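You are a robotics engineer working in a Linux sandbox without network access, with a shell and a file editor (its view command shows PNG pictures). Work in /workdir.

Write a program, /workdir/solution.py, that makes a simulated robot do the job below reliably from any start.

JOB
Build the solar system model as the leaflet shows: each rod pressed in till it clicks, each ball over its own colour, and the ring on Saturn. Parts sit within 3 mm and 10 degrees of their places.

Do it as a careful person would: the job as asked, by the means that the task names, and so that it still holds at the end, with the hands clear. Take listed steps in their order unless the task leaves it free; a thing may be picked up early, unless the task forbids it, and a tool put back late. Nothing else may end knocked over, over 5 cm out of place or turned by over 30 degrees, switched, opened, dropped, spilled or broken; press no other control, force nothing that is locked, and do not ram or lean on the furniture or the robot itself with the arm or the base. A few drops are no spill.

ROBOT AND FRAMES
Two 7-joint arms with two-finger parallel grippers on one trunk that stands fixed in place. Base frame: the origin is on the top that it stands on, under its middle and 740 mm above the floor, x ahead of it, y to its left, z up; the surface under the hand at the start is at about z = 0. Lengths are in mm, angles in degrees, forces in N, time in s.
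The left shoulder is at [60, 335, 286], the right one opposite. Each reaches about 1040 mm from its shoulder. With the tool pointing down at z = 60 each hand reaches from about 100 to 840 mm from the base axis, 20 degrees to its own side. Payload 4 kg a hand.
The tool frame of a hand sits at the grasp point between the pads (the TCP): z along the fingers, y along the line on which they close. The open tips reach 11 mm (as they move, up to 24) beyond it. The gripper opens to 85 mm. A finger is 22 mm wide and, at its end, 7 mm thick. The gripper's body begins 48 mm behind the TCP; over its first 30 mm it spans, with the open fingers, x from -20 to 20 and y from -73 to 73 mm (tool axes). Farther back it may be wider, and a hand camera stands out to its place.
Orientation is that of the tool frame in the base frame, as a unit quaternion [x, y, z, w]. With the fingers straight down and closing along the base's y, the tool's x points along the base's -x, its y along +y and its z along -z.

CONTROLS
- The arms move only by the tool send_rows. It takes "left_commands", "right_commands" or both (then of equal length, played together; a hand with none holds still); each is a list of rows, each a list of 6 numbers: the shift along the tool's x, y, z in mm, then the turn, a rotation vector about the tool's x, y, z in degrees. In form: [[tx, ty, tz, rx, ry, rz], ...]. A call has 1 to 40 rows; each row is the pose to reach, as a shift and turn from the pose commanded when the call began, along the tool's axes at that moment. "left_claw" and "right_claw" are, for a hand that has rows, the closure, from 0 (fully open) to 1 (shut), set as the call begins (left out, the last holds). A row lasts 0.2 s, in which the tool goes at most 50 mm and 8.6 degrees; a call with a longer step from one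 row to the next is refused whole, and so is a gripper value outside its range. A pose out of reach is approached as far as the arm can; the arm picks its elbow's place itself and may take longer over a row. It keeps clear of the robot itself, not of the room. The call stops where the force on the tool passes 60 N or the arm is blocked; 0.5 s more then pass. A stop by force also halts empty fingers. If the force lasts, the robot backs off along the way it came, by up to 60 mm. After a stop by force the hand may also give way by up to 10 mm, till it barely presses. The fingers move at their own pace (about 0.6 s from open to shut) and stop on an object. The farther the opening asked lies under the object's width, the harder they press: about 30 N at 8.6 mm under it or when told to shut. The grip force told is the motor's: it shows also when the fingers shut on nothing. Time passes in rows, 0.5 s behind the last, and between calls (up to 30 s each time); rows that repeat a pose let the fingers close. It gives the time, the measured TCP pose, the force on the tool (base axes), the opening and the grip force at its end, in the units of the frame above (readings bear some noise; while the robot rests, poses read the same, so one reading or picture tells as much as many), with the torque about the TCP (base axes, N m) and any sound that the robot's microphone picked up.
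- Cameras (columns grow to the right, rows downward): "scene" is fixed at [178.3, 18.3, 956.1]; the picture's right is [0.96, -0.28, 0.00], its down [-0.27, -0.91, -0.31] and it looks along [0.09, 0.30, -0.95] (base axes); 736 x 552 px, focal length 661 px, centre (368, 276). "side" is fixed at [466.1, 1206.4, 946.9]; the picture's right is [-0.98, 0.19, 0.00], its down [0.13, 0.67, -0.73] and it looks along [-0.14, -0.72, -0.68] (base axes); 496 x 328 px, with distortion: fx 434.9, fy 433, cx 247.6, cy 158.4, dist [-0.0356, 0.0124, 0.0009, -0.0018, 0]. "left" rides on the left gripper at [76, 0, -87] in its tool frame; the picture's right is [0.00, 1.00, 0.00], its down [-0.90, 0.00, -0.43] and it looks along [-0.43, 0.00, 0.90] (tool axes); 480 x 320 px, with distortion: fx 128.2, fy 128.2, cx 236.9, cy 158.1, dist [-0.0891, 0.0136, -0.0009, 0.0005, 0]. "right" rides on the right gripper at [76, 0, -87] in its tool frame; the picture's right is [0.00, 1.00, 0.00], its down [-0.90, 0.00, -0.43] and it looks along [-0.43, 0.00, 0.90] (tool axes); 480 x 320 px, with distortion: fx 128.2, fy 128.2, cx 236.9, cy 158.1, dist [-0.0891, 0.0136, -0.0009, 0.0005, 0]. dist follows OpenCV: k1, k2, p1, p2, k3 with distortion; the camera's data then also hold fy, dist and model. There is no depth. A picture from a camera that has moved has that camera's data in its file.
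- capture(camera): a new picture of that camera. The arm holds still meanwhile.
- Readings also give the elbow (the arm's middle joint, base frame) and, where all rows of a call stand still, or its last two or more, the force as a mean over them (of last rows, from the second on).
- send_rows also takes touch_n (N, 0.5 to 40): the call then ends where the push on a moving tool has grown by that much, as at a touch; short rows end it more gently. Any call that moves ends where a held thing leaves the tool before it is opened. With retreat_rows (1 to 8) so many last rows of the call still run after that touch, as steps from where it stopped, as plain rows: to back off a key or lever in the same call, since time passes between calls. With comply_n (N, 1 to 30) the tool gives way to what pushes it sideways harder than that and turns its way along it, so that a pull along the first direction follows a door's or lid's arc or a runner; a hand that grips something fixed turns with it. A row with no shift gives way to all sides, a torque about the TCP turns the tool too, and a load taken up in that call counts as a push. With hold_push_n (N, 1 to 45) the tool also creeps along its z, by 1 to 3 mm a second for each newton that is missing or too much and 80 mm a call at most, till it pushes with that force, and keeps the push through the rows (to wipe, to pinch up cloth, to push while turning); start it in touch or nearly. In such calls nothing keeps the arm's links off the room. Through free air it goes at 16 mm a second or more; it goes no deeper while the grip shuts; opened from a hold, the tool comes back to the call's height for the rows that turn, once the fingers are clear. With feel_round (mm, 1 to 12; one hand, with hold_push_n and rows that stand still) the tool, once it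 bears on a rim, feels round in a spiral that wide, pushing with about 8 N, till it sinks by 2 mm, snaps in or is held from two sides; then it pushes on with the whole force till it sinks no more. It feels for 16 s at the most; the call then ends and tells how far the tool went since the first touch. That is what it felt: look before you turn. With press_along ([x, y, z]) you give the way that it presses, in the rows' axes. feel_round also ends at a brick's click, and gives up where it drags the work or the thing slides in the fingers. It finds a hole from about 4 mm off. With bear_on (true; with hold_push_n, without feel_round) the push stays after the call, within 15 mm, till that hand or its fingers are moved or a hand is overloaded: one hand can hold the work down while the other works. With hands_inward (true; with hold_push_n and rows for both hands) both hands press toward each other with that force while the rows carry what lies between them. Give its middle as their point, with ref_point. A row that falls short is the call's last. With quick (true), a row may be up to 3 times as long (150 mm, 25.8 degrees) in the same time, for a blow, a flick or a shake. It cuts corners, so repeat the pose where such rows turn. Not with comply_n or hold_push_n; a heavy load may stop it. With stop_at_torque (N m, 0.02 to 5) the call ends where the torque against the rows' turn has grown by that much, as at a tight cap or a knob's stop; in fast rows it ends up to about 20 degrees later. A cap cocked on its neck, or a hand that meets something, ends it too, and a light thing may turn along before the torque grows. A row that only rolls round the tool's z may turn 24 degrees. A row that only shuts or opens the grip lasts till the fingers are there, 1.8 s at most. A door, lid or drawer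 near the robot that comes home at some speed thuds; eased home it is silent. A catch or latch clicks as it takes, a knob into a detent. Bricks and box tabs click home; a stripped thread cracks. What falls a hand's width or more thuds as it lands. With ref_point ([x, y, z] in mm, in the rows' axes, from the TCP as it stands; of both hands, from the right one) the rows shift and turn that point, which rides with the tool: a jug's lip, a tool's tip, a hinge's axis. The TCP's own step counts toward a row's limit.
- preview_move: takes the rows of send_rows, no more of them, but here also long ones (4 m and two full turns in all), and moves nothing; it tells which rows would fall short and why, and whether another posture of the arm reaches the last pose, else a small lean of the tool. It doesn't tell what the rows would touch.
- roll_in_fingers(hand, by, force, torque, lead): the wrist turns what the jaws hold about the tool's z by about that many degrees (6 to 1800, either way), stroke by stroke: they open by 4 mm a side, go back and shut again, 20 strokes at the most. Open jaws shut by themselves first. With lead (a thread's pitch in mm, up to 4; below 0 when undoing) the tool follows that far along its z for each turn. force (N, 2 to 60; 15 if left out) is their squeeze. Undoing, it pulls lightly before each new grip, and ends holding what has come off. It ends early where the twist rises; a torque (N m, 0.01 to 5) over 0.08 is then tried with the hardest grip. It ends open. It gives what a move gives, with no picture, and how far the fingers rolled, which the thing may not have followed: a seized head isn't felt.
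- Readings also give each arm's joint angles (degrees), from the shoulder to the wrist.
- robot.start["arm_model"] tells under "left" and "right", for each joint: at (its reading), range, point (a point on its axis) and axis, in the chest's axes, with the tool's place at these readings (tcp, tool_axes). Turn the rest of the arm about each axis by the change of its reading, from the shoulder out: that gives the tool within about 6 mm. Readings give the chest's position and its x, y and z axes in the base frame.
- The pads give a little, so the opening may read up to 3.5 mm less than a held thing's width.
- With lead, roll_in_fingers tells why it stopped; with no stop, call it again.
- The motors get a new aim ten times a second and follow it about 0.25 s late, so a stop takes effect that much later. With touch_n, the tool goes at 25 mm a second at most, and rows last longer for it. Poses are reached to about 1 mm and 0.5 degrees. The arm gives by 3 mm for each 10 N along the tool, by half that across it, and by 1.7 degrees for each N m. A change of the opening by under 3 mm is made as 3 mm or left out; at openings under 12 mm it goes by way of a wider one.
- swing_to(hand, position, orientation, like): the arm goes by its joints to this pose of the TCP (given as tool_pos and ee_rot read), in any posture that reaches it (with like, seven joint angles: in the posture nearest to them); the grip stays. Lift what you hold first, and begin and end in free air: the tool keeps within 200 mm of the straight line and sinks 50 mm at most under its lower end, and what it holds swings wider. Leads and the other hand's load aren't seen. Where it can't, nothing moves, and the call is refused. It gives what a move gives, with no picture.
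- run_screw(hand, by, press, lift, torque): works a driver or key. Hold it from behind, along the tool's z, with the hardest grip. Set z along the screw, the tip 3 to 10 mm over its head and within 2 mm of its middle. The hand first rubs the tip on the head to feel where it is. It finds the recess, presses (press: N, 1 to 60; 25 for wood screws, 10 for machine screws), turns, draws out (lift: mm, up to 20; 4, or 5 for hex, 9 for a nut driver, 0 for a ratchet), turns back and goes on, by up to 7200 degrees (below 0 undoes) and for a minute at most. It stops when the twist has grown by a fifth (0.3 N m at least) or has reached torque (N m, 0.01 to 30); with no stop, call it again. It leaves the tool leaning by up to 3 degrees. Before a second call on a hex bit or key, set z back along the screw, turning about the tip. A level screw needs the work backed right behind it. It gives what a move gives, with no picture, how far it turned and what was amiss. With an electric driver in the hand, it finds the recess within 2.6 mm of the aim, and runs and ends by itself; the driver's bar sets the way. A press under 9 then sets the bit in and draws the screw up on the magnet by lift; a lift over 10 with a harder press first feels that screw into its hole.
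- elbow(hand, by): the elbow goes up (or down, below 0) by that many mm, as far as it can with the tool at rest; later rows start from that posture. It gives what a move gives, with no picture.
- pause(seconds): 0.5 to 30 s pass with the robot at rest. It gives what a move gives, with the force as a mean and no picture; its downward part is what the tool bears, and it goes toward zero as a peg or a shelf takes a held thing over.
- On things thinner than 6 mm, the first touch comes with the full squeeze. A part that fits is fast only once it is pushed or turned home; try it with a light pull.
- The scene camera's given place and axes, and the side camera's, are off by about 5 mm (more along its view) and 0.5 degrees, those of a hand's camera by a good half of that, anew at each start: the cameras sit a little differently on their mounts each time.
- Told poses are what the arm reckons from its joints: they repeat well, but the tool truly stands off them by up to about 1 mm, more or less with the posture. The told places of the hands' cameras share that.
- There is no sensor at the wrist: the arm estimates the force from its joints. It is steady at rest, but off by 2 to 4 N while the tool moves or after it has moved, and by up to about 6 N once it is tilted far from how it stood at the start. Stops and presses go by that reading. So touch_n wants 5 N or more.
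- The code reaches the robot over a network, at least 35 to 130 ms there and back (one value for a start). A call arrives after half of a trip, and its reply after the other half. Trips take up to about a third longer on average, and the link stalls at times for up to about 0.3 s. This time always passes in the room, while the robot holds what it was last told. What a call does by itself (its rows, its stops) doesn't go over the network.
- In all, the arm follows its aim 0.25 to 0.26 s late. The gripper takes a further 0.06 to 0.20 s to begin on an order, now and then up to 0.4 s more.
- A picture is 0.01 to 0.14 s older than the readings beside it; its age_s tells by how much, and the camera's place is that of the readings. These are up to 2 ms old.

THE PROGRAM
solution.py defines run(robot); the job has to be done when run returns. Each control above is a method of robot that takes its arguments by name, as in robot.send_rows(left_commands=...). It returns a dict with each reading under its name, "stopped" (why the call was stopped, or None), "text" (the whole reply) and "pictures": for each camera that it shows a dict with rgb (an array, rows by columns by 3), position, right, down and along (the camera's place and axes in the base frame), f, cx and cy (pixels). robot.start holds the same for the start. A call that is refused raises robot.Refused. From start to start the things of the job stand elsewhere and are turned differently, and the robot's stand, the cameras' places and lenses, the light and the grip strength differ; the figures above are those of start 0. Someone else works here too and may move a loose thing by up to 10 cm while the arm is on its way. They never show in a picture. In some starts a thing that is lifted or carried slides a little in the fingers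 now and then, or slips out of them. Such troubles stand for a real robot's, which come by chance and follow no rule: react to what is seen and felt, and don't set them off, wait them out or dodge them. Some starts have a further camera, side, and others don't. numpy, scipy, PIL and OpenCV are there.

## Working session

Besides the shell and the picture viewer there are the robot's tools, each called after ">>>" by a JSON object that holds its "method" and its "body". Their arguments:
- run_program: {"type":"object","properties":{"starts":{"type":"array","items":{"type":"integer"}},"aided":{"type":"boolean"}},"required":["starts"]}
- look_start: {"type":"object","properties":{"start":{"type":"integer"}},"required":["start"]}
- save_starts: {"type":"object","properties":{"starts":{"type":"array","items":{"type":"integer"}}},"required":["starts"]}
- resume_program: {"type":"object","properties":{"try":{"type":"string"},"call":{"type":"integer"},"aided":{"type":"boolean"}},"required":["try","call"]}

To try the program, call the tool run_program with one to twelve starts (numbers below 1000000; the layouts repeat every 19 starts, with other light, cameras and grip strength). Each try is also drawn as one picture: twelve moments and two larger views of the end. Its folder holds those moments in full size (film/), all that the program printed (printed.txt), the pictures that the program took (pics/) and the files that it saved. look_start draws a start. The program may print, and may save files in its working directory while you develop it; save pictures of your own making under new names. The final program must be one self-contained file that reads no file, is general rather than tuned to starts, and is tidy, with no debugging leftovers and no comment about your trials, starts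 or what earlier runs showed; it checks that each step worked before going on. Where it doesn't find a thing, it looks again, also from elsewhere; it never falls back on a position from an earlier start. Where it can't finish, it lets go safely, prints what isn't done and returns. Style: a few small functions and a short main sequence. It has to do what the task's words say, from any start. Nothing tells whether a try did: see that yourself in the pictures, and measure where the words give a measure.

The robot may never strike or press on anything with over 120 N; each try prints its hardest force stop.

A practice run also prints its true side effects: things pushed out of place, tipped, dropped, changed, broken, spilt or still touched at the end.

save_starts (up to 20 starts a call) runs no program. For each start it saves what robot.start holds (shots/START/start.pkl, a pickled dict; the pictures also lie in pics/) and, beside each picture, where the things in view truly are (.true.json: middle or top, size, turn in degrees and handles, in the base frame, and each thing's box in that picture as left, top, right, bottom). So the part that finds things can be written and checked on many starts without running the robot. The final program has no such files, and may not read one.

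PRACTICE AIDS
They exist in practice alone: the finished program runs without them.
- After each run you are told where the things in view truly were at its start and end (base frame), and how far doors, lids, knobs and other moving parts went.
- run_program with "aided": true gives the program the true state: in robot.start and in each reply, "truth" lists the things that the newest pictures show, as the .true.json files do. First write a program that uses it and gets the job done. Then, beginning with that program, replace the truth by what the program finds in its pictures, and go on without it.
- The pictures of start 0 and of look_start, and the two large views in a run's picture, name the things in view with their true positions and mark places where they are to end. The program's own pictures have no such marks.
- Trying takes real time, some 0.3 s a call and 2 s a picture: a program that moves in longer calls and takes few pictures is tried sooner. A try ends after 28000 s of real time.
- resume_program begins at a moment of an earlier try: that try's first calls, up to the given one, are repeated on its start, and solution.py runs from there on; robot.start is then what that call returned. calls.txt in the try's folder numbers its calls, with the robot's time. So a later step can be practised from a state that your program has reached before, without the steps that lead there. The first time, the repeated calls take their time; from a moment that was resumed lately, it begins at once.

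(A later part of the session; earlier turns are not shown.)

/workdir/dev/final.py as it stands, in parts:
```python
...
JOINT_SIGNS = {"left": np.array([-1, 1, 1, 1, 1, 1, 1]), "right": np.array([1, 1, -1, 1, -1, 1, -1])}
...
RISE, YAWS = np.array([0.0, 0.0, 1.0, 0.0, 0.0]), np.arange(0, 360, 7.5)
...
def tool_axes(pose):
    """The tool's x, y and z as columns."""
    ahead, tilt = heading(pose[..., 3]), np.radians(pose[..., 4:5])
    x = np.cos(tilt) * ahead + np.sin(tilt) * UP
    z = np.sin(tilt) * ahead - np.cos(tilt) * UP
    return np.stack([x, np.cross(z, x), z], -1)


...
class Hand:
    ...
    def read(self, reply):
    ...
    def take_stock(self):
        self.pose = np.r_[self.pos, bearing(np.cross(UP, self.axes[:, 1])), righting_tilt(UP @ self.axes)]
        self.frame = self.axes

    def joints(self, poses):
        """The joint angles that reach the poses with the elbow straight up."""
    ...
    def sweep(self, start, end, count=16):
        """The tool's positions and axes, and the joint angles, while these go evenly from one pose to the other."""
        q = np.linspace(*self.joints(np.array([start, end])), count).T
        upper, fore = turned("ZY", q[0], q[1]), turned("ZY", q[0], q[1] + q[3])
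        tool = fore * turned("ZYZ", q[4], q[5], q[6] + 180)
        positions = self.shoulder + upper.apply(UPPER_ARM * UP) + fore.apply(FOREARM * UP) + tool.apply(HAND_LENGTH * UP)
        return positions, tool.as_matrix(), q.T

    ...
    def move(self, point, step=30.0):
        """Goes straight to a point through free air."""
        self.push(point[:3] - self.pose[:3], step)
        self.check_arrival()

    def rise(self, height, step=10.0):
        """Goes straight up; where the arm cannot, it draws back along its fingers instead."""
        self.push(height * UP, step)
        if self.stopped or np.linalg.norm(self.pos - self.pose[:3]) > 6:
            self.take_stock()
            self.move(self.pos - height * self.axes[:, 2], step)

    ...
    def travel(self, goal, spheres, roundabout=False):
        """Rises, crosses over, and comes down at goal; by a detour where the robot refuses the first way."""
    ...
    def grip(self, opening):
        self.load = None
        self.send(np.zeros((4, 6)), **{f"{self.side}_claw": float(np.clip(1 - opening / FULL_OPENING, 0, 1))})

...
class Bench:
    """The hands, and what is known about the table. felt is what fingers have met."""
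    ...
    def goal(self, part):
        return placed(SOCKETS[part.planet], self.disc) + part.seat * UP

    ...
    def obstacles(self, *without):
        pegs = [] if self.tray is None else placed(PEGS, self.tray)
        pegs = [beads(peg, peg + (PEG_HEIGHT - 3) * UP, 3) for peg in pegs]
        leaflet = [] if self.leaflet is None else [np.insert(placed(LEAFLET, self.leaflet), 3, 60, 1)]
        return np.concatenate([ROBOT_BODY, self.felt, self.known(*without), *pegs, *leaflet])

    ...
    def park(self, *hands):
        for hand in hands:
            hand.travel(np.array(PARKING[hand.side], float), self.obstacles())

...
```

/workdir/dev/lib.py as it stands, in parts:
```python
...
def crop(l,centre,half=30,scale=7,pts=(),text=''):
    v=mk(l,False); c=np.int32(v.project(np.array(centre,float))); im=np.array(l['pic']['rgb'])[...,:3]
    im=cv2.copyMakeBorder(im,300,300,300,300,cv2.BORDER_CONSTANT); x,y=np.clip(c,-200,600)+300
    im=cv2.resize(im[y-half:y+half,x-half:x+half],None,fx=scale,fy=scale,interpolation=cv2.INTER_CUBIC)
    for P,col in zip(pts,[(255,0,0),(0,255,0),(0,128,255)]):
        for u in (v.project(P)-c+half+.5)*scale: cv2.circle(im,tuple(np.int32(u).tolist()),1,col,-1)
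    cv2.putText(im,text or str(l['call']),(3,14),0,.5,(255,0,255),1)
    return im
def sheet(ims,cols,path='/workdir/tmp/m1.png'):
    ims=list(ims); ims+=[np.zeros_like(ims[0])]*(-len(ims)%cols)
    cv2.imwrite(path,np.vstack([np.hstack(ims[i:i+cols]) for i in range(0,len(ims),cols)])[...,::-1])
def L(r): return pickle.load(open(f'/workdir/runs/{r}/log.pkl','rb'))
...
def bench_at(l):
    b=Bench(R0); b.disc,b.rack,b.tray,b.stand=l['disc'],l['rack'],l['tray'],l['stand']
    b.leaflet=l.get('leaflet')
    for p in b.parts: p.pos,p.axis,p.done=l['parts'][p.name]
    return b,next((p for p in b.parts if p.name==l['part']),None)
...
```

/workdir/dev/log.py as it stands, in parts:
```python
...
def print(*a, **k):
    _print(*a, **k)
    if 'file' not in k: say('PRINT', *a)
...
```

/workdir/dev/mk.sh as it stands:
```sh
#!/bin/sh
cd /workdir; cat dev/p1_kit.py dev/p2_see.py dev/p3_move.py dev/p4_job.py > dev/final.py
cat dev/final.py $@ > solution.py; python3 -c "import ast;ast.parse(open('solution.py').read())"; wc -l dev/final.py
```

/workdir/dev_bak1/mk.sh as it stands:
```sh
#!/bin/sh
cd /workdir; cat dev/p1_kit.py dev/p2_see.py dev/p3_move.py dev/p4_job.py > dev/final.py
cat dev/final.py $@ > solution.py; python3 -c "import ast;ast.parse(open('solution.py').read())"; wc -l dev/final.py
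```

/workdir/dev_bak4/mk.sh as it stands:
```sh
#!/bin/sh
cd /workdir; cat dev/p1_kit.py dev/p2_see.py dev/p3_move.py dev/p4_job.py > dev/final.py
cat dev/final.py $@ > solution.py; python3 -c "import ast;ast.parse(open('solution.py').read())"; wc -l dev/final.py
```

```bash
cd /workdir; cut -c1-230 runs/027_start14/trace.txt | grep -v "   disc\|   seat\|   like"
```

```text
[0 0] == saturn ball
[4 1579]    search 0.54 [387.  45.  17.] [0.0, 0.0, 1.0] (array([ 1., -2.,  1.]), 127)
[17 1601]    via right [407.2  93.9 165.7  67.5 -24. ] [295.8  59.9 130.   67.5 -24. ] [366.8  -3.9  89.8 247.5 -36. ]
[26 1624]    fit 6v score 0.48 sup 0.59 [389.1  42.7  17.8]  moved [ 0.6 -0.3  0.8] true (array([-1.1,  0.3,  0.2]), 127)
[26 1624]    hole 6v dark 0.48 tilt 131 [-0.74, 0.11, -0.66] believed [0.0, 0.0, 1.0] true (array([-1.1,  0.3,  0.2]), 127)
[26 1624]    turn left [382.5  42.7  25.4 180.  -38. ] 52.0
[36 1644]    fit 2v score 0.57 sup 0.72 [388.4  42.2  18.2] [-0.74, 0.11, -0.66] moved [0.3 0.5 0.2] true (array([-0.4,  0.8, -0.2]), 127)
[36 1644]    turn left [382.1  42.2  25.4 180.  -38. ] 52.0
[42 1654]    took left [382.1  42.2  55.4 180.  -38. ] open 43.7 hold [-0.7  0.   9.6] 93.6
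[42 1654]    via left [382.1  42.2 155.4 180.  -38. ] [427.8 188.7 190.  180.  -38. ] [534.6 530.4 118.5 120.   52. ]
[44 1660]    via REFUSED left [ 428.2  189.2  190.5 -179.6  -37.9] [502.7 428.1 130.  120.   52. ] [534.6 530.4 118.5 120.   52. ]
[44 1660] PRINT saturn ball: the left hand did not get there (it found no way there; nothing moved)
[52 1680]    put [529.2 543.5  93.6 285.   52. ] [531.  537.1  42.1] [0.06, -0.67, 0.74]
[54 1689] == saturn ball
[73 1724]    fit 6v score 0.59 sup 0.79 [530.5 536.5  41.8] [0.06, -0.67, 0.74] moved [ 0.5  0.4 -0.2] true (array([-0.5,  0.5,  0.2]), 38)
[73 1724]    hole 6v dark 0.04 tilt 82 [-0.98, 0.13, 0.14] believed [0.06, -0.67, 0.74] true (array([-0.5,  0.5,  0.2]), 38)
[73 1724]    turn left [530.5 532.7  49.8 270.  -32. ] 12.0
[83 1738]    fit 3v score 0.52 sup 0.81 [530.4 535.5  42. ] [0.04, -0.69, 0.72] moved [-0.6  0.   0. ] true (array([-0.4,  1.5, -0. ]), 38)
[83 1738]    turn left [530.4 531.8  49.8 270.  -32. ] 12.0
[89 1747]    took left [530.4 531.8  79.8 270.  -32. ] open 43.3 hold [ 1.3 -0.   8.6] 11.9
[92 1752]    fit 1v score 0.52 sup 0.72 [406.6 417.8 168. ]  moved [ 0.2 -0.3  0.1] true (array([-0.6,  1.2, -1. ]), 6)
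[94 1760]    hops (0.2,0.0)0.5
[97 1763]    fit 1v score 0.52 sup 0.79 [406.3 418.6 110.3]  moved [0.2 0.2 1.3] true (array([-0.3,  0.4, -1.3]), 0)
[97 1763] == jupiter ball
[108 1782]    fit 3v score 0.79 sup 0.98 [115.3  38.1  34.2]  moved [-0.4  0.1 -0. ] true (array([-0.3, -1.1,  0.8]), 0)
[114 1792]    took right [116.6  38.1  72.3 180.   30. ] open 45.2 hold [-3.4  0.   7.8] 30.0
[117 1803]    ! heard: thud
[117 1803] DROP jupiter ball [420.1 263.  169.2]
[117 1803] PRINT jupiter ball: practice drop
[120 1810] == jupiter ball
[122 1810]    search 0.87 [399.  249.   46.2] [0.0, 0.0, 1.0] (array([ 1. , -2. ,  0.8]), 0)
[144 1842]    fit 6v score 0.82 sup 0.93 [400.4 245.9  46.3]  moved [-0.1  0.4  0.1] true (array([-0.4,  1.1,  0.7]), 0)
[144 1842]    hole 6v dark 0.26 tilt 93 [-0.84, -0.53, -0.05] believed [0.0, 0.0, 1.0] true (array([-0.4,  1.1,  0.7]), 0)
[156 1864]    fit 3v score 0.90 sup 0.96 [400.3 246.4  46.4]  moved [-0.7  1.5  0.2] true (array([-0.3,  0.6,  0.6]), 0)
[162 1874]    took right [399.6 246.4  84.3   0.   18. ] open 44.5 hold [-1.4  0.   8. ] 18.1
[165 1880]    fit 1v score 0.90 sup 0.88 [422.4 264.8 172.9]  moved [ 0.  -0.3  0.2] true (array([-0.4,  0.2,  0.1]), 0)
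[167 1888]    hops (0.2,0.3)-0.6
[170 1892]    fit 1v score 0.90 sup 1.00 [422.8 266.5 114. ]  moved [-0.1  0.6 -0. ] true (array([ 0.2, -0.5,  0. ]), 0)
[170 1892] == sun ball
[181 1910]    fit 3v score 0.93 sup 0.98 [217.4 139.7  37.9]  moved [-0.2 -0.2 -0.4] true (array([-0.4, -0.7,  1.1]), 0)
[187 1920]    took right [218.1 139.4  75.  165.   35. ] open 53.2 hold [-3.  -0.   6.2] 35.1
[190 1925]    ! heard: thud
[190 1925] DROP sun ball [255.1 189.1 159.9]
[190 1925] PRINT sun ball: practice drop
[193 1934] == sun ball
[195 1934]    search 0.91 [243.  231.   26.3] [0.0, 0.0, 1.0] (array([-1. , -3. ,  0.7]), 101)
[200 1948]    via right [255.4 221.5 145.  142.5  10. ] [231.8 129.  130.  202.5 -36. ] [210.4 217.5  74.9 202.5 -36. ]
[204 1958]    via right [210.4 217.5  74.9 202.5 -36. ] [261.4 141.2 190.  202.5 -36. ] [265.5 240.3 141.1  22.5 -24. ]
[215 1983]    fit 6v score 0.84 sup 0.94 [242.4 228.1  27.1]  moved [ 0.4 -0.9  0.7] true (array([-0.4, -0.1, -0.1]), 101)
[215 1983]    hole 6v dark 0.80 tilt 101 [0.51, 0.84, -0.19] believed [0.0, 0.0, 1.0] true (array([-0.4, -0.1, -0.1]), 101)
[215 1983]    turn right [244.2 229.8  33.3  45.   -2. ] 52.0
[224 1998]    fit 3v score 0.85 sup 0.89 [241.6 227.6  27. ] [0.51, 0.84, -0.19] moved [1.7 0.5 0. ] true (array([ 0.4,  0.4, -0. ]), 101)
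[224 1998]    turn right [243.1 229.6  33.2  52.5  -2. ] 52.0
[230 2009]    took right [243.1 229.6  63.2  52.5  -2. ] open 53.2 hold [-2.5 -0.   6.8] 99.1
[237 2032]    put [289.2 172.5  77.8 180.   52. ] [284.9 172.6  26.7] [-0.73, -0.11, 0.68]
[247 2052]    via right [249.6 172.6 135.2 180.  -36. ] [311.4 105.9 130.  180.  -36. ] [284.9 197.  111.5  90.  -24. ]
[262 2079]    fit 6v score 0.85 sup 0.94 [285.4 172.3  26.9] [-0.73, -0.11, 0.68] moved [ 0.   0.8 -0.1] true (array([-0.4, -0.3,  0.1]), 47)
[262 2079]    hole 6v dark 0.17 tilt 92 [0.12, -0.99, -0.04] believed [-0.73, -0.11, 0.68] true (array([-0.4, -0.3,  0.1]), 47)
[262 2079]    turn left [283.1 171.   32.7 210.  -38. ] 6.0
[274 2101]    fit 3v score 0.80 sup 0.92 [285.  171.9  27.5] [-0.71, -0.11, 0.69] moved [-2.4 -2.4  0.5] true (array([-0. ,  0.1, -0.5]), 47)
[274 2101]    turn left [282.7 170.6  33.3 210.  -38. ] 6.0
[280 2111]    took left [282.7 170.6  63.3 210.  -38. ] open 53.2 hold [1.3 0.  6.1] 6.3
[287 2131]    put [451.7 542.5 102.4  45.    6.3] [452.9 543.9  51.5] [0.18, -0.19, 0.96]
[308 2167]    fit 6v score 0.84 sup 0.88 [453.2 543.6  51. ] [0.18, -0.19, 0.96] moved [-0.2 -0.9  0. ] true (array([-0.2,  0.4, -0. ]), 16)
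[308 2167]    hole 6v dark 0.02 tilt 133 [-0.71, 0.17, -0.69] believed [0.18, -0.19, 0.96] true (array([-0.2,  0.4, -0. ]), 16)
[318 2178]    fit 3v score 0.86 sup 0.98 [453.3 543.7  50.5]  moved [-0.4  1.1  0.2] true (array([-0.3,  0.3,  0.5]), 16)
[324 2188]    took left [453.  544.4  87.7 292.5  35. ] open 52.8 hold [-3.6 -0.   6.3] 34.9
[325 2190]    via REFUSED left [452.9 544.1 238.3 -67.5  35. ] [343.4 514.7 190.  -67.5  35. ] [365.4 331.8 214.6  90.   34.9]
[326 2193] PRINT sun ball: the left hand did not get there (it found no way there; nothing moved)
[332 2207]    put [530.8 537.3 103.1 285.   35. ] [531.  536.5  50.8] [0.0, 0.0, 1.0]
[334 2215] == sun ball
[353 2249]    fit 6v score 0.84 sup 0.87 [530.6 536.6  50.8]  moved [-0.9 -0.4  0.5] true (array([-0.6,  0.4,  0.2]), 16)
[353 2249]    hole 6v dark 0.06 tilt 66 [0.53, 0.75, 0.41] believed [0.0, 0.0, 1.0] true (array([-0.6,  0.4,  0.2]), 16)
[364 2261]    fit 3v score 0.88 sup 0.99 [530.5 536.7  51.3]  moved [-0.6  1.1  1. ] true (array([-0.5,  0.3, -0.3]), 16)
[370 2271]    took left [530.2 537.4  88.4 292.5  35. ] open 52.8 hold [-3.7 -0.   6.2] 34.8
[373 2275]    fit 1v score 0.88 sup 0.88 [365.4 332.  177.3]  moved [-0.  -0.7  0.5] true (array([-0.4,  1. , -0.3]), 17)
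[415 2325]    hops (0.3,-0.2)20.8 (-1.6,0.8)20.8 (1.5,2.2)20.6 (-0.8,-1.9)20.7 (3.3,-0.9)20.7 (1.7,-3.6)20.5 (-0.5,3.3)20.5 (-3.6,-1.8)20.6 (0.7,-0.9)20.8 (-4.4,0.0)20.5 (-3.3,1.5)20.6 (4.6,0.4)20.6 (-1.0,-6.4)16.0 (-1.4,-6.4)17.2
[415 2325] PRINT sun ball: it does not go in
[423 2347]    put [458.9 547.3  98.9  30.  -38. ] [453.4 543.9  51.3] [0.83, 0.48, 0.29]
[425 2351] == sun ball
[446 2385]    fit 6v score 0.83 sup 0.92 [451.7 544.6  50.5] [0.83, 0.48, 0.29] moved [ 0.3  0.1 -0.5] true (array([ 0.3,  0.4, -0.5]), 87)
[446 2385]    hole 6v dark 0.43 tilt 90 [0.85, 0.52, 0.0] believed [0.83, 0.48, 0.29] true (array([ 0.3,  0.4, -0.5]), 87)
[446 2385]    turn left [455.3 546.7  55.2  30.  -38. ] 52.0
[456 2403]    fit 3v score 0.75 sup 0.79 [452.1 544.5  51. ] [0.85, 0.52, 0.0] moved [ 1.5  0.9 -0. ] true (array([-0.1,  0.5, -1. ]), 87)
[456 2403]    turn left [455.8 546.6  55.6  30.  -38. ] 52.0
[462 2413]    took left [455.8 546.6  85.6  30.  -38. ] open 52.4 hold [-0.4 -0.   6.4] 51.7
[469 2434]    put [531.  541.4 100.5 270.   51.8] [531.2 536.5  51.3] [0.0, 0.0, 1.0]
[489 2476]    fit 6v score 0.86 sup 0.87 [529.6 534.7  50.7]  moved [0.3 0.2 0.4] true (array([-0.6,  0.3,  0.3]), 0)
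[489 2476]    hole 6v dark 0.01 tilt 70 [0.57, 0.75, 0.34] believed [0.0, 0.0, 1.0] true (array([-0.6,  0.3,  0.3]), 0)
[500 2488]    fit 3v score 0.87 sup 1.00 [529.3 534.9  51. ]  moved [ 0.8 -0.3  0.7] true (array([-0.3,  0.1, -0. ]), 0)
[506 2498]    took left [529.  535.6  88.1 292.5  35. ] open 53.2 hold [-3.5 -0.   6.3] 35.0
[509 2502]    fit 1v score 0.87 sup 0.88 [365.8 331.2 177.1]  moved [-0.  -0.5  0.6] true (array([ 0.2,  0.8, -0.1]), 0)
[511 2509]    hops (-0.0,0.0)-0.3
[514 2512]    fit 1v score 0.87 sup 1.00 [365.8 331.8 119.9]  moved [-0.2  0.3  1.9] true (array([ 0.2,  0.2, -1.9]), 0)
[514 2512] == ring
[523 2529]    fit 3v score 0.86 sup 0.97 [562.7 434.1  16.3]  moved [-0.3  0.1 -0.2] true (array([-0.7,  0.9,  0.7]), 0)
[528 2538]    took left [562.7 434.1  52.1   7.5   8. ] open 57.4 hold [-0.9  0.   5.5] 8.1
[530 2542] DROP ring [534.5 431.5 153.7]
[530 2542] PRINT ring: practice drop
[533 2548] == ring
[535 2548]    search 0.68 [564.  444.   16.5] [0.0, 0.0, 1.0] (array([ 0. ,  5. , -0.5]), 28)
[553 2581]    fit 6v score 0.50 sup 0.40 [563.6 445.2  16.1]  moved [ 0.6  0.7 -0.4] true (array([ 0.4,  3.8, -0.1]), 28)
[561 2595]    fit 3v score 0.62 sup 0.45 [564.7 447.8  14.6]  moved [ 0.6  0.6 -1.9] true (array([-0.7,  1.2,  1.4]), 28)
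[567 2610]    ! stopped in row 4 (left hand): the force on the tool passed its limit at 64 N (the readings are from after the stop); the commanded pose is now the measured one
[567 2610] PRINT ring: the left hand did not get there (stopped in row 4 (left hand): the force on the tool passed its limit at 64 N (the readings are from after the stop); the commanded pose is now the measured one)
[574 2626]    put [605.8 571.2  67.6  60.    8. ] [605.9 571.8  11.1] [0.0, 0.0, 1.0]
[575 2629] == ring
[594 2668] PRINT ring: it is not where it was thought to be
[597 2680] == ring
[599 2680]    search 0.69 [576.  444.   16.5] [0.0, 0.0, 1.0] (array([ 1. ,  3. , -0.5]), 28)
[617 2713]    fit 6v score 0.47 sup 0.43 [575.8 445.1   3. ]  moved [-1.7 -1.9  0.5] true (array([ 1.2,  1.9, 13. ]), 28)
[624 2724]    fit 3v score 0.54 sup 0.36 [576.8 445.7  17.1]  moved [0.5 0.  0.6] true (array([ 0.2,  1.3, -1.1]), 28)
[627 2731] PRINT ring: the fingers met something on the way down
[630 2739] == ring
[632 2739]    search 0.69 [576.  444.   16.5] [0.0, 0.0, 1.0] (array([ 1. ,  3. , -0.5]), 28)
[650 2773]    fit 6v score 0.47 sup 0.39 [575.9 445.    3.1]  moved [-1.6 -2.   0.6] true (array([ 1.1,  2. , 12.9]), 28)
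[657 2790]    fit 3v score 0.64 sup 0.38 [576.2 446.1  15.8]  moved [-0.2 -0.9 -0.7] true (array([0.8, 0.9, 0.2]), 28)
[662 2799]    ! stopped in row 3 (left hand): the held thing left the tool; the commanded pose is now the measured one
[662 2799] PRINT ring: it slipped out of the fingers
[666 2810] == ring
[668 2810]    search 0.88 [600.  498.    2.5] [0.0, 0.0, 1.0] None
[693 2853]    fit 6v score 0.86 sup 0.96 [601.3 497.1   2.4]  moved [-0.2  0.1 -0.1] true None
[700 2870]    fit 3v score 0.78 sup 0.93 [601.  496.9   2.2]  moved [ 0.7 -0.7 -0.3] true None
[705 2878]    took left [601.  496.9  50.7  75.    0. ] open 58.1 hold [ 0.1 -0.  18.1] -0.2
[708 2884]    fit 1v score 0.78 sup 0.83 [406.6 418.3 165.7]  moved [ 0.5 -0.  -0.9] true (array([-0.6,  0.7,  1.3]), 180)
[710 2891]    hops (0.1,-0.4)-1.2
[713 2895]    fit 1v score 0.78 sup 0.76 [406.6 418.  108.9]  moved [ 0.3 -0.6 -0.1] true (array([-0.6,  1. , -0.9]), 180)
[716 2897] review []
[716 2897] PRINT not done []
[716 2897] PRINT end 1219 s real, cpu 63
```

View /workdir/runs/027_start14/film.png

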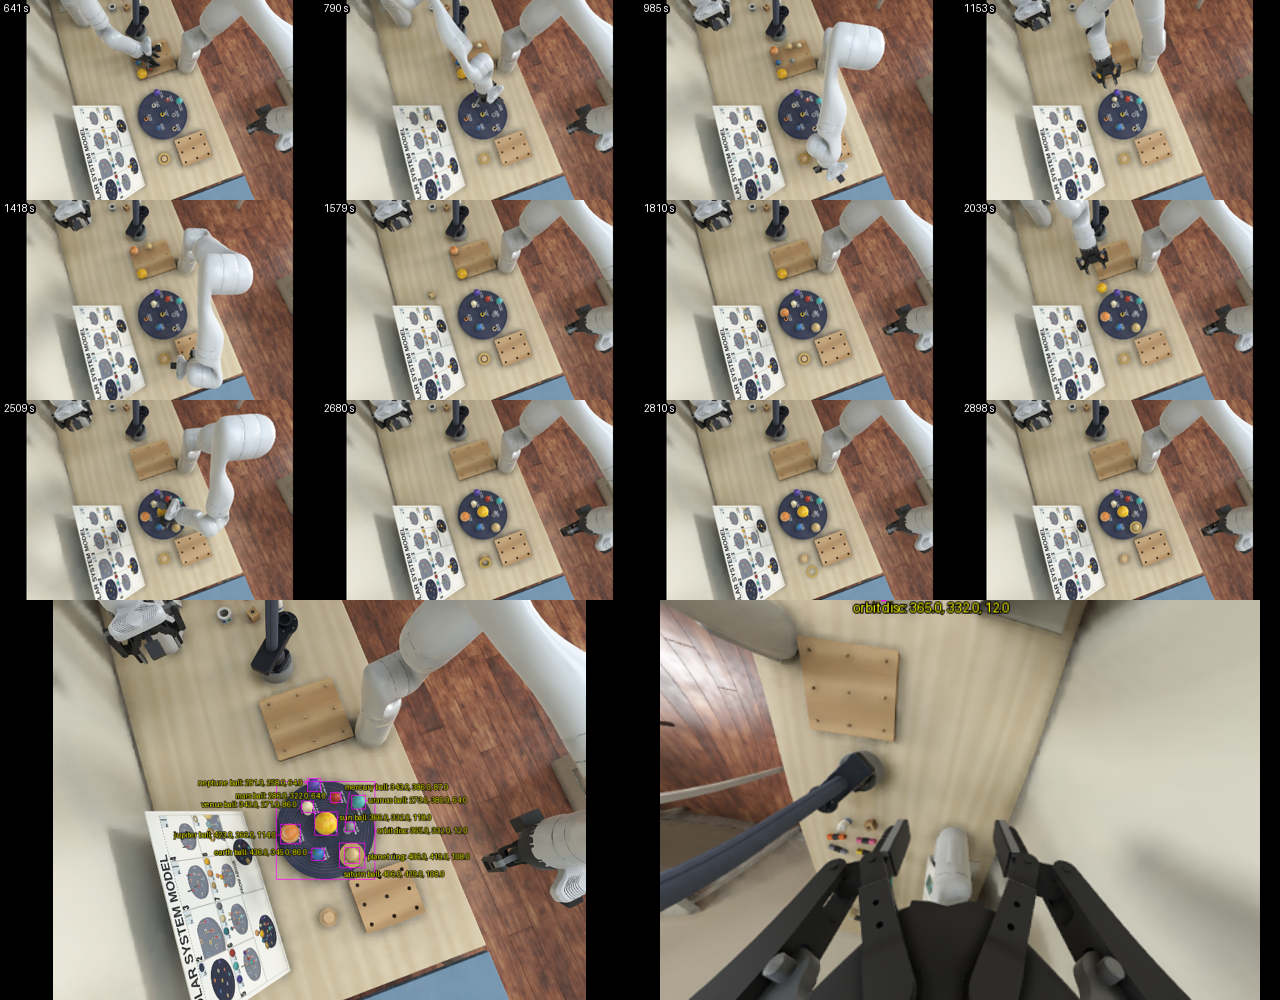

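```bash
cd /workdir && sed -n '1409,1426p' runs/027_start14/calls.txt | cut -c1-200; cat > tmp/v.py <<'E'
exec(open('/workdir/dev/lib.py').read())
ls=L('027_start14')
sel=[l for l in ls if 535<l['call']<=561 or 575<l['call']<=594]
sheet([crop(l,(564,444,14),half=48,scale=3) for l in sel][:15],5)
l=[l for l in ls if l['call']==318][0]; b,p=bench_at(l); h=b.hands['left']
for a,c in (([453.,544.4,238.3,292.5,35.],[365.4,331.8,214.6,90.,34.9]),([343.4,514.7,190.,292.5,35.],[365.4,331.8,214.6,90.,34.9]),([428.2,189.2,190.5,180,-38],[534.6,530.4,118.5,120.,52.]),([428.2,189.2,190.5,180,-38],[502.7,428.1,130.,120.,52.])):
    P,A,q=h.sweep(np.array(a),np.array(c),8); print(q[0],q[-1]); print('  z',P[:,2],'bow',np.linalg.norm(P-np.linspace(a[:3],c[:3],8),axis=1).max().round())
E
python3 tmp/v.py
```

```text
1409 2593.9 s capture
1410 2595.4 s swing_to
1411 2595.6 s capture
1412 2597.2 s swing_to
1413 2600.0 s send_rows
1414 2601.2 s send_rows
1415 2607.5 s send_rows
1416 2608.9 s send_rows
1417 2610.2 s send_rows
1418 2611.8 s send_rows
1419 2615.2 s swing_to
1420 2616.4 s send_rows
1421 2618.6 s send_rows
1422 2622.4 s send_rows
1423 2624.1 s send_rows
1424 2625.7 s send_rows
1425 2628.9 s swing_to
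1426 2636.7 s swing_to
[ 49.   31.6   0.   87.4 -31.4  80.  127.4] [ -30.6   17.8   -0.   116.2   31.9   68.9 -138.4]
  z [238.3 217.  202.3 194.  191.9 195.1 203.  214.6] bow 72.0
[ 58.   25.8   0.  109.  -29.8  70.1 142. ] [ -30.6   17.8   -0.   116.2   31.9   68.9 -138.4]
  z [190.  179.8 173.9 172.7 176.2 184.5 197.3 214.6] bow 60.0
[-39.4   8.8   0.  139.5  88.7  23.   58.5] [  -1.6   57.7   -0.    72.1   42.3   85.5 -139. ]
  z [190.5 201.6 205.1 200.6 188.4 169.5 145.6 118.5] bow 115.0
[-39.4   8.8   0.  139.5  88.7  23.   58.5] [ -11.8   54.6   -0.    77.2   36.    89.  -146.3]
  z [190.5 200.6 203.4 198.8 187.4 170.8 150.9 130. ] bow 106.0
```

View /workdir/tmp/m1.png

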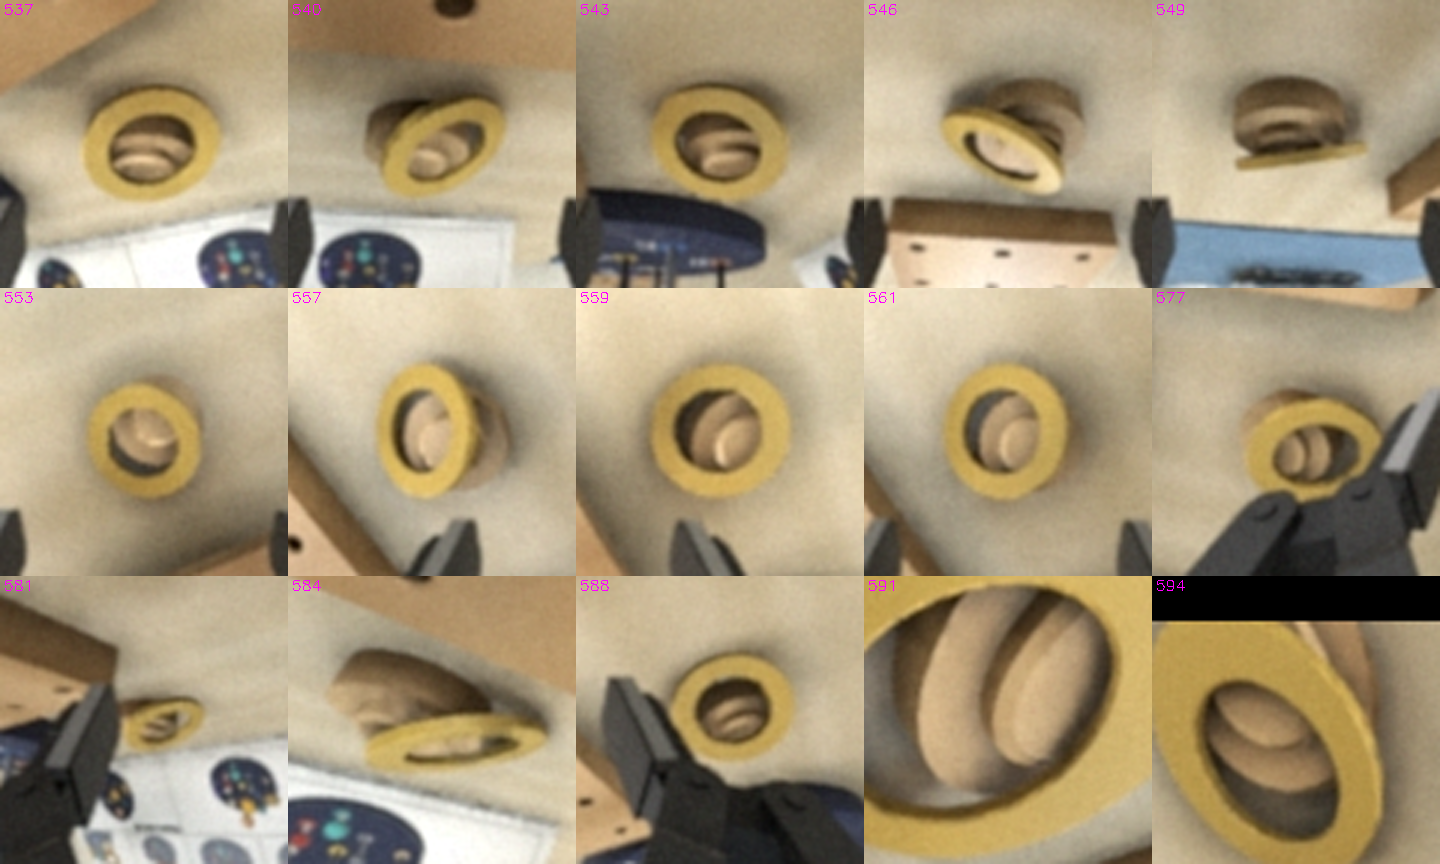

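```bash
cd /workdir && cat > dev/x_t3.py <<'E'

def _run(robot):
    b = Bench(robot); b.park(*b.hands.values()); h = b.hands['left']
    print({k: v for k, v in robot.start['arm_model']['left'].items() if k != 'joints'} if 0 else str(robot.start['arm_model']['left'])[:900])
    def direct(goal):
        q = h.joints(goal[None])[0]
        try:
            r = robot.swing_to(hand='left', position=goal[:3].tolist(), orientation=Rotation.from_matrix(tool_axes(goal)).as_quat().tolist(), like=(q * JOINT_SIGNS['left']).tolist())
            h.read(r); h.take_stock(); return np.round(r['left_joint angles']).tolist()
        except robot.Refused as e: return str(e)
    def staged(goal, n=5):
        for P, A, q in list(zip(*h.sweep(h.pose, goal, n)))[1:]:
            r = robot.swing_to(hand='left', position=P.tolist(), orientation=Rotation.from_matrix(A).as_quat().tolist(), like=(q * JOINT_SIGNS['left']).tolist())
            h.read(r); h.take_stock()
        return np.round(r['left_joint angles']).tolist()
    for a, c in (([453., 544.4, 238.3, 292.5, 35.], [365.4, 331.8, 214.6, 90., 34.9]), ([428.2, 189.2, 190.5, 180, -38], [534.6, 530.4, 158.5, 120., 52.]),
                 ([453., 544.4, 238.3, 292.5, 0.], [365.4, 331.8, 214.6, 120., 0]), ([453., 544.4, 238.3, 292.5, 35.], [365.4, 331.8, 214.6, 15., 35])):
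        a, c = np.array(a), np.array(c)
        try:
            print('at', staged(a)); r = direct(c); print(' direct', r, 'wanted', h.joints(c[None])[0].round())
            if isinstance(r, str): print(' staged', staged(c, 3))
        except robot.Refused as e: print(' refused', e)
E
sh dev/mk.sh dev/log.py dev/x_t3.py
```

```text
1348 dev/final.py
```

>>> {"method": "run_program", "body": {"starts": [14], "aided": true}}

```text
start 14: the program ran to its end; ended at 111 s after 24 calls; force stops 0; side effects: none; picture: runs/028_start14/film.png
truly, at the start (base frame, mm): orbit disc middle [365.0, 332.0, 12.0], turned -135.0 degrees; sun ball middle [217.0, 139.0, 39.0], turned -135.0 degrees; mercury ball middle [122.0, 152.0, 23.0], turned -119.0 degrees; venus ball middle [25.0, 147.0, 25.0], turned -146.0 degrees; earth ball middle [166.0, 88.0, 26.0], turned -135.0 degrees; mars ball middle [97.0, 228.0, 24.0], turned -147.0 degrees; jupiter ball middle [115.0, 37.0, 35.0], turned -135.0 degrees; saturn ball middle [55.0, 98.0, 30.0], turned -135.0 degrees; uranus ball middle [157.0, 199.0, 28.0], turned -135.0 degrees; neptune ball middle [46.0, 209.0, 28.0], turned -135.0 degrees; planet ring middle [562.0, 435.0, 17.0], turned 135.0 degrees; long rod middle [460.0, 467.0, 57.0], turned 135.0 degrees; medium rod middle [417.0, 509.0, 46.0], turned 135.0 degrees; medium rod middle [453.0, 544.0, 46.0], turned 135.0 degrees; medium rod middle [488.0, 580.0, 46.0], turned 135.0 degrees; short rod middle [375.0, 552.0, 35.0], turned 135.0 degrees
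truly, at the end (base frame, mm): orbit disc middle [365.0, 332.0, 12.0], turned -135.0 degrees; sun ball middle [217.0, 139.0, 39.0], turned -135.0 degrees; mercury ball middle [122.0, 152.0, 23.0], turned -119.0 degrees; venus ball middle [25.0, 147.0, 25.0], turned -146.0 degrees; earth ball middle [166.0, 88.0, 26.0], turned -135.0 degrees; mars ball middle [97.0, 228.0, 24.0], turned -147.0 degrees; jupiter ball middle [115.0, 37.0, 35.0], turned -135.0 degrees; saturn ball middle [55.0, 98.0, 30.0], turned -135.0 degrees; uranus ball middle [157.0, 199.0, 28.0], turned -135.0 degrees; neptune ball middle [46.0, 209.0, 28.0], turned -135.0 degrees; planet ring middle [562.0, 435.0, 17.0], turned 135.0 degrees; long rod middle [460.0, 467.0, 57.0], turned 135.0 degrees; medium rod middle [417.0, 509.0, 46.0], turned 135.0 degrees; medium rod middle [453.0, 544.0, 46.0], turned 135.0 degrees; medium rod middle [488.0, 580.0, 46.0], turned 135.0 degrees; short rod middle [375.0, 552.0, 35.0], turned 135.0 degrees
{'at': [-17.49, 13.62, 24.9, 83.44, -5.79, 84.15, -137.5], 'range': [[-175.0, 175.0], [-126.0, 126.0], [-175.0, 175.0], [2.0, 145.0], [-175.0, 175.0], [-117.0, 117.0], [-175.0, 175.0]], 'point': [[60.0, 330.0, -128.3], [58.4, 335.1, 0.0], [103.7, 356.1, 204.5], [155.2, 366.3, 408.3], [312.7, 501.2, 386.6], [390.7, 572.1, 375.9], [391.0, 571.9, 208.4]], 'axis': [[0.0, 0.0, -1.0], [-0.3005, 0.9538, 0.0], [0.2246, 0.0708, 0.9719], [-0.6629, 0.7421, 0.0992], [0.7352, 0.6702, -0.1012], [-0.6738, 0.7389, -0.0012], [0.0015, -0.0004, -1.0]], 'slides': [False, False, False, False, False, False, False], 'tcp': [391.3, 571.8, 66.4], 'tool_axes': [[-1.0, 0.0025, -0.0015], [0.0025, 1.0, -0.0003], [0.0015, -0.0004, -1.0]]}
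at [-50.0, 32.0, -1.0, 86.0, -31.0, 80.0, 127.0]
 direct [32.0, 17.0, 2.0, 117.0, 32.0, 68.0, -137.0] wanted [ -31.   18.   -0.  116.   32.   69. -138.]
at [36.0, 9.0, -2.0, 140.0, 90.0, 23.0, 58.0]
 direct [1.0, 54.0, 0.0, 72.0, 42.0, 88.0, -136.0] wanted [  -2.   54.   -0.   71.   42.   89. -136.]
at [-30.0, 22.0, -1.0, 91.0, 0.0, 66.0, 96.0]
 direct [5.0, 6.0, 6.0, 119.0, -1.0, 55.0, -118.0] wanted [  -1.    7.   -0.  118.    0.   55. -121.]
at [-50.0, 32.0, -1.0, 86.0, -31.0, 80.0, 127.0]
 direct it found no way there; nothing moved wanted [-20.  -9.  -0. 147.  59.  23. -87.]
 refused it found no way there; nothing moved
end 67 s real, cpu 1
```

```bash
cd /workdir && python3 - <<'E'
s=open('dev/x_t3.py').read()
i=s.index("    print({k"); j=s.index("    def direct")
s=s[:i]+'''    h.grip(67); g = np.array([562.5, 434.8, 22.1, 7.5, 8.]); h.travel(g + 45 * RISE, b.obstacles()); h.move(g, 4); h.grip(0); h.rise(100); print('open', h.opening)
'''+s[j:]
i=s.index("    for a, c in"); j=s.index("        a, c = np")
s=s[:i]+'''    for a, c in (([453., 544.4, 238.3, 292.5, 35.], [365.4, 331.8, 214.6, 90., 34.9]), ([428.2, 189.2, 190.5, 180, -38], [534.6, 530.4, 158.5, 120., 52.]),
                 ([453., 544.4, 238.3, 292.5, 0.], [365.4, 331.8, 214.6, 120., 0]), ([453., 544.4, 238.3, 292.5, 0.], [365.4, 331.8, 214.6, 60., 0])):
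'''+s[j:]
s+='''    staged(g + 100 * RISE); h.move(g + RISE, 8); h.grip(72); h.rise(60)
'''
open('dev/x_t3.py','w').write(s)
E
sh dev/mk.sh dev/log.py dev/x_t3.py
```

```text
1348 dev/final.py
```

>>> {"method": "run_program", "body": {"starts": [14], "aided": true}}

```text
start 14: the program ran to its end; ended at 21 s after 4 calls; force stops 0; side effects: none; picture: runs/029_start14/film.png
truly, at the start (base frame, mm): orbit disc middle [365.0, 332.0, 12.0], turned -135.0 degrees; sun ball middle [217.0, 139.0, 39.0], turned -135.0 degrees; mercury ball middle [122.0, 152.0, 23.0], turned -119.0 degrees; venus ball middle [25.0, 147.0, 25.0], turned -146.0 degrees; earth ball middle [166.0, 88.0, 26.0], turned -135.0 degrees; mars ball middle [97.0, 228.0, 24.0], turned -147.0 degrees; jupiter ball middle [115.0, 37.0, 35.0], turned -135.0 degrees; saturn ball middle [55.0, 98.0, 30.0], turned -135.0 degrees; uranus ball middle [157.0, 199.0, 28.0], turned -135.0 degrees; neptune ball middle [46.0, 209.0, 28.0], turned -135.0 degrees; planet ring middle [562.0, 435.0, 17.0], turned 135.0 degrees; long rod middle [460.0, 467.0, 57.0], turned 135.0 degrees; medium rod middle [417.0, 509.0, 46.0], turned 135.0 degrees; medium rod middle [453.0, 544.0, 46.0], turned 135.0 degrees; medium rod middle [488.0, 580.0, 46.0], turned 135.0 degrees; short rod middle [375.0, 552.0, 35.0], turned 135.0 degrees
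truly, at the end (base frame, mm): orbit disc middle [365.0, 332.0, 12.0], turned -135.0 degrees; sun ball middle [217.0, 139.0, 39.0], turned -135.0 degrees; mercury ball middle [122.0, 152.0, 23.0], turned -119.0 degrees; venus ball middle [25.0, 147.0, 25.0], turned -146.0 degrees; earth ball middle [166.0, 88.0, 26.0], turned -135.0 degrees; mars ball middle [97.0, 228.0, 24.0], turned -147.0 degrees; jupiter ball middle [115.0, 37.0, 35.0], turned -135.0 degrees; saturn ball middle [55.0, 98.0, 30.0], turned -135.0 degrees; uranus ball middle [157.0, 199.0, 28.0], turned -135.0 degrees; neptune ball middle [46.0, 209.0, 28.0], turned -135.0 degrees; planet ring middle [562.0, 435.0, 17.0], turned 135.0 degrees; long rod middle [460.0, 467.0, 57.0], turned 135.0 degrees; medium rod middle [417.0, 509.0, 46.0], turned 135.0 degrees; medium rod middle [453.0, 544.0, 46.0], turned 135.0 degrees; medium rod middle [488.0, 580.0, 46.0], turned 135.0 degrees; short rod middle [375.0, 552.0, 35.0], turned 135.0 degrees
Traceback (most recent call last):
  File "solution.py", line 1432, in run
    try: _run(Spy(robot))
         ~~~~^^^^^^^^^^^^
  File "solution.py", line 1439, in _run
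    h.grip(67); g = np.array([562.5, 434.8, 22.1, 7.5, 8.]); h.travel(g + 45 * RISE, b.obstacles()); h.move(g, 4); h.grip(0); h.rise(100); print('open', h.opening)
                                                             ~~~~~~~~^^^^^^^^^^^^^^^^^^^^^^^^^^^^^^
  File "solution.py", line 707, in travel
    self.swing(pose)
    ~~~~~~~~~~^^^^^^
  File "solution.py", line 673, in swing
    self.check_arrival()
    ~~~~~~~~~~~~~~~~~~^^
  File "solution.py", line 645, in check_arrival
    self.give_up(self.pose, self.stopped or "out of reach")
    ~~~~~~~~~~~~^^^^^^^^^^^^^^^^^^^^^^^^^^^^^^^^^^^^^^^^^^^
  File "solution.py", line 641, in give_up
    raise Setback(f"the {self.side} hand did not get there ({why})")
<run_path>.Setback: the left hand did not get there (stopped (left hand): the arm was blocked; the commanded pose is now the measured one)

end 13 s real, cpu 1
```

```bash
cd /workdir && sed -i 's/h.travel(g + 45 \* RISE, b.obstacles()); h.move(g, 4)/h.travel(g + 280 * RISE, b.obstacles()); h.move(g + 45 * RISE); h.move(g, 4)/; s/h.rise(100); print/h.rise(200, 30); print/; s/staged(g + 100 \* RISE); h.move(g + RISE, 8)/staged(g + 230 * RISE); h.move(g + RISE, 8)/' dev/x_t3.py && sh dev/mk.sh dev/log.py dev/x_t3.py; cat runs/029_start14/calls.txt; cat runs/029_start14/trace.txt | head -5 | cut -c1-200
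```

```text
1348 dev/final.py
1 8.0 s swing_to
2 15.3 s swing_to
3 17.1 s send_rows
4 20.6 s swing_to
[4 21]    ! stopped (left hand): the arm was blocked; the commanded pose is now the measured one
[4 21] PRINT Traceback (most recent call last):
  File "solution.py", line 1432, in run
    try: _run(Spy(robot))
         ~~~~^^^^^^^^^^^^
```

>>> {"method": "run_program", "body": {"starts": [14], "aided": true}}

```text
start 14: the program ran to its end; ended at 148 s after 39 calls; force stops 0; side effects: none; picture: runs/030_start14/film.png
truly, at the start (base frame, mm): orbit disc middle [365.0, 332.0, 12.0], turned -135.0 degrees; sun ball middle [217.0, 139.0, 39.0], turned -135.0 degrees; mercury ball middle [122.0, 152.0, 23.0], turned -119.0 degrees; venus ball middle [25.0, 147.0, 25.0], turned -146.0 degrees; earth ball middle [166.0, 88.0, 26.0], turned -135.0 degrees; mars ball middle [97.0, 228.0, 24.0], turned -147.0 degrees; jupiter ball middle [115.0, 37.0, 35.0], turned -135.0 degrees; saturn ball middle [55.0, 98.0, 30.0], turned -135.0 degrees; uranus ball middle [157.0, 199.0, 28.0], turned -135.0 degrees; neptune ball middle [46.0, 209.0, 28.0], turned -135.0 degrees; planet ring middle [562.0, 435.0, 17.0], turned 135.0 degrees; long rod middle [460.0, 467.0, 57.0], turned 135.0 degrees; medium rod middle [417.0, 509.0, 46.0], turned 135.0 degrees; medium rod middle [453.0, 544.0, 46.0], turned 135.0 degrees; medium rod middle [488.0, 580.0, 46.0], turned 135.0 degrees; short rod middle [375.0, 552.0, 35.0], turned 135.0 degrees
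truly, at the end (base frame, mm): orbit disc middle [365.0, 332.0, 12.0], turned -135.0 degrees; sun ball middle [217.0, 139.0, 39.0], turned -135.0 degrees; mercury ball middle [122.0, 152.0, 23.0], turned -119.0 degrees; venus ball middle [25.0, 147.0, 25.0], turned -146.0 degrees; earth ball middle [166.0, 88.0, 26.0], turned -135.0 degrees; mars ball middle [97.0, 228.0, 24.0], turned -147.0 degrees; jupiter ball middle [115.0, 37.0, 35.0], turned -135.0 degrees; saturn ball middle [55.0, 98.0, 30.0], turned -135.0 degrees; uranus ball middle [157.0, 199.0, 28.0], turned -135.0 degrees; neptune ball middle [46.0, 209.0, 28.0], turned -135.0 degrees; planet ring middle [562.0, 435.0, 17.0], turned 134.0 degrees; long rod middle [460.0, 467.0, 57.0], turned 135.0 degrees; medium rod middle [417.0, 509.0, 46.0], turned 135.0 degrees; medium rod middle [453.0, 544.0, 46.0], turned 135.0 degrees; medium rod middle [488.0, 580.0, 46.0], turned 135.0 degrees; short rod middle [375.0, 552.0, 35.0], turned 135.0 degrees
open 57.4
at [-50.0, 32.0, -2.0, 87.0, -31.0, 80.0, 127.0]
 direct it found no way there; nothing moved wanted [ -31.   18.   -0.  116.   32.   69. -138.]
 staged [31.0, 18.0, 1.0, 117.0, 32.0, 68.0, -138.0]
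at [35.0, 9.0, -4.0, 140.0, 89.0, 23.0, 60.0]
 direct it found no way there; nothing moved wanted [  -2.   54.   -0.   71.   42.   89. -136.]
 staged [1.0, 54.0, 0.0, 71.0, 42.0, 88.0, -136.0]
at [-30.0, 22.0, -2.0, 91.0, 1.0, 66.0, 96.0]
 direct [3.0, 6.0, 4.0, 118.0, -1.0, 55.0, -118.0] wanted [  -1.    7.   -0.  118.    0.   55. -121.]
at [-30.0, 22.0, -2.0, 91.0, 1.0, 66.0, 95.0]
 direct [3.0, 6.0, 4.0, 118.0, -1.0, 55.0, -58.0] wanted [ -1.   7.  -0. 118.   0.  55. -61.]
end 141 s real, cpu 1
```

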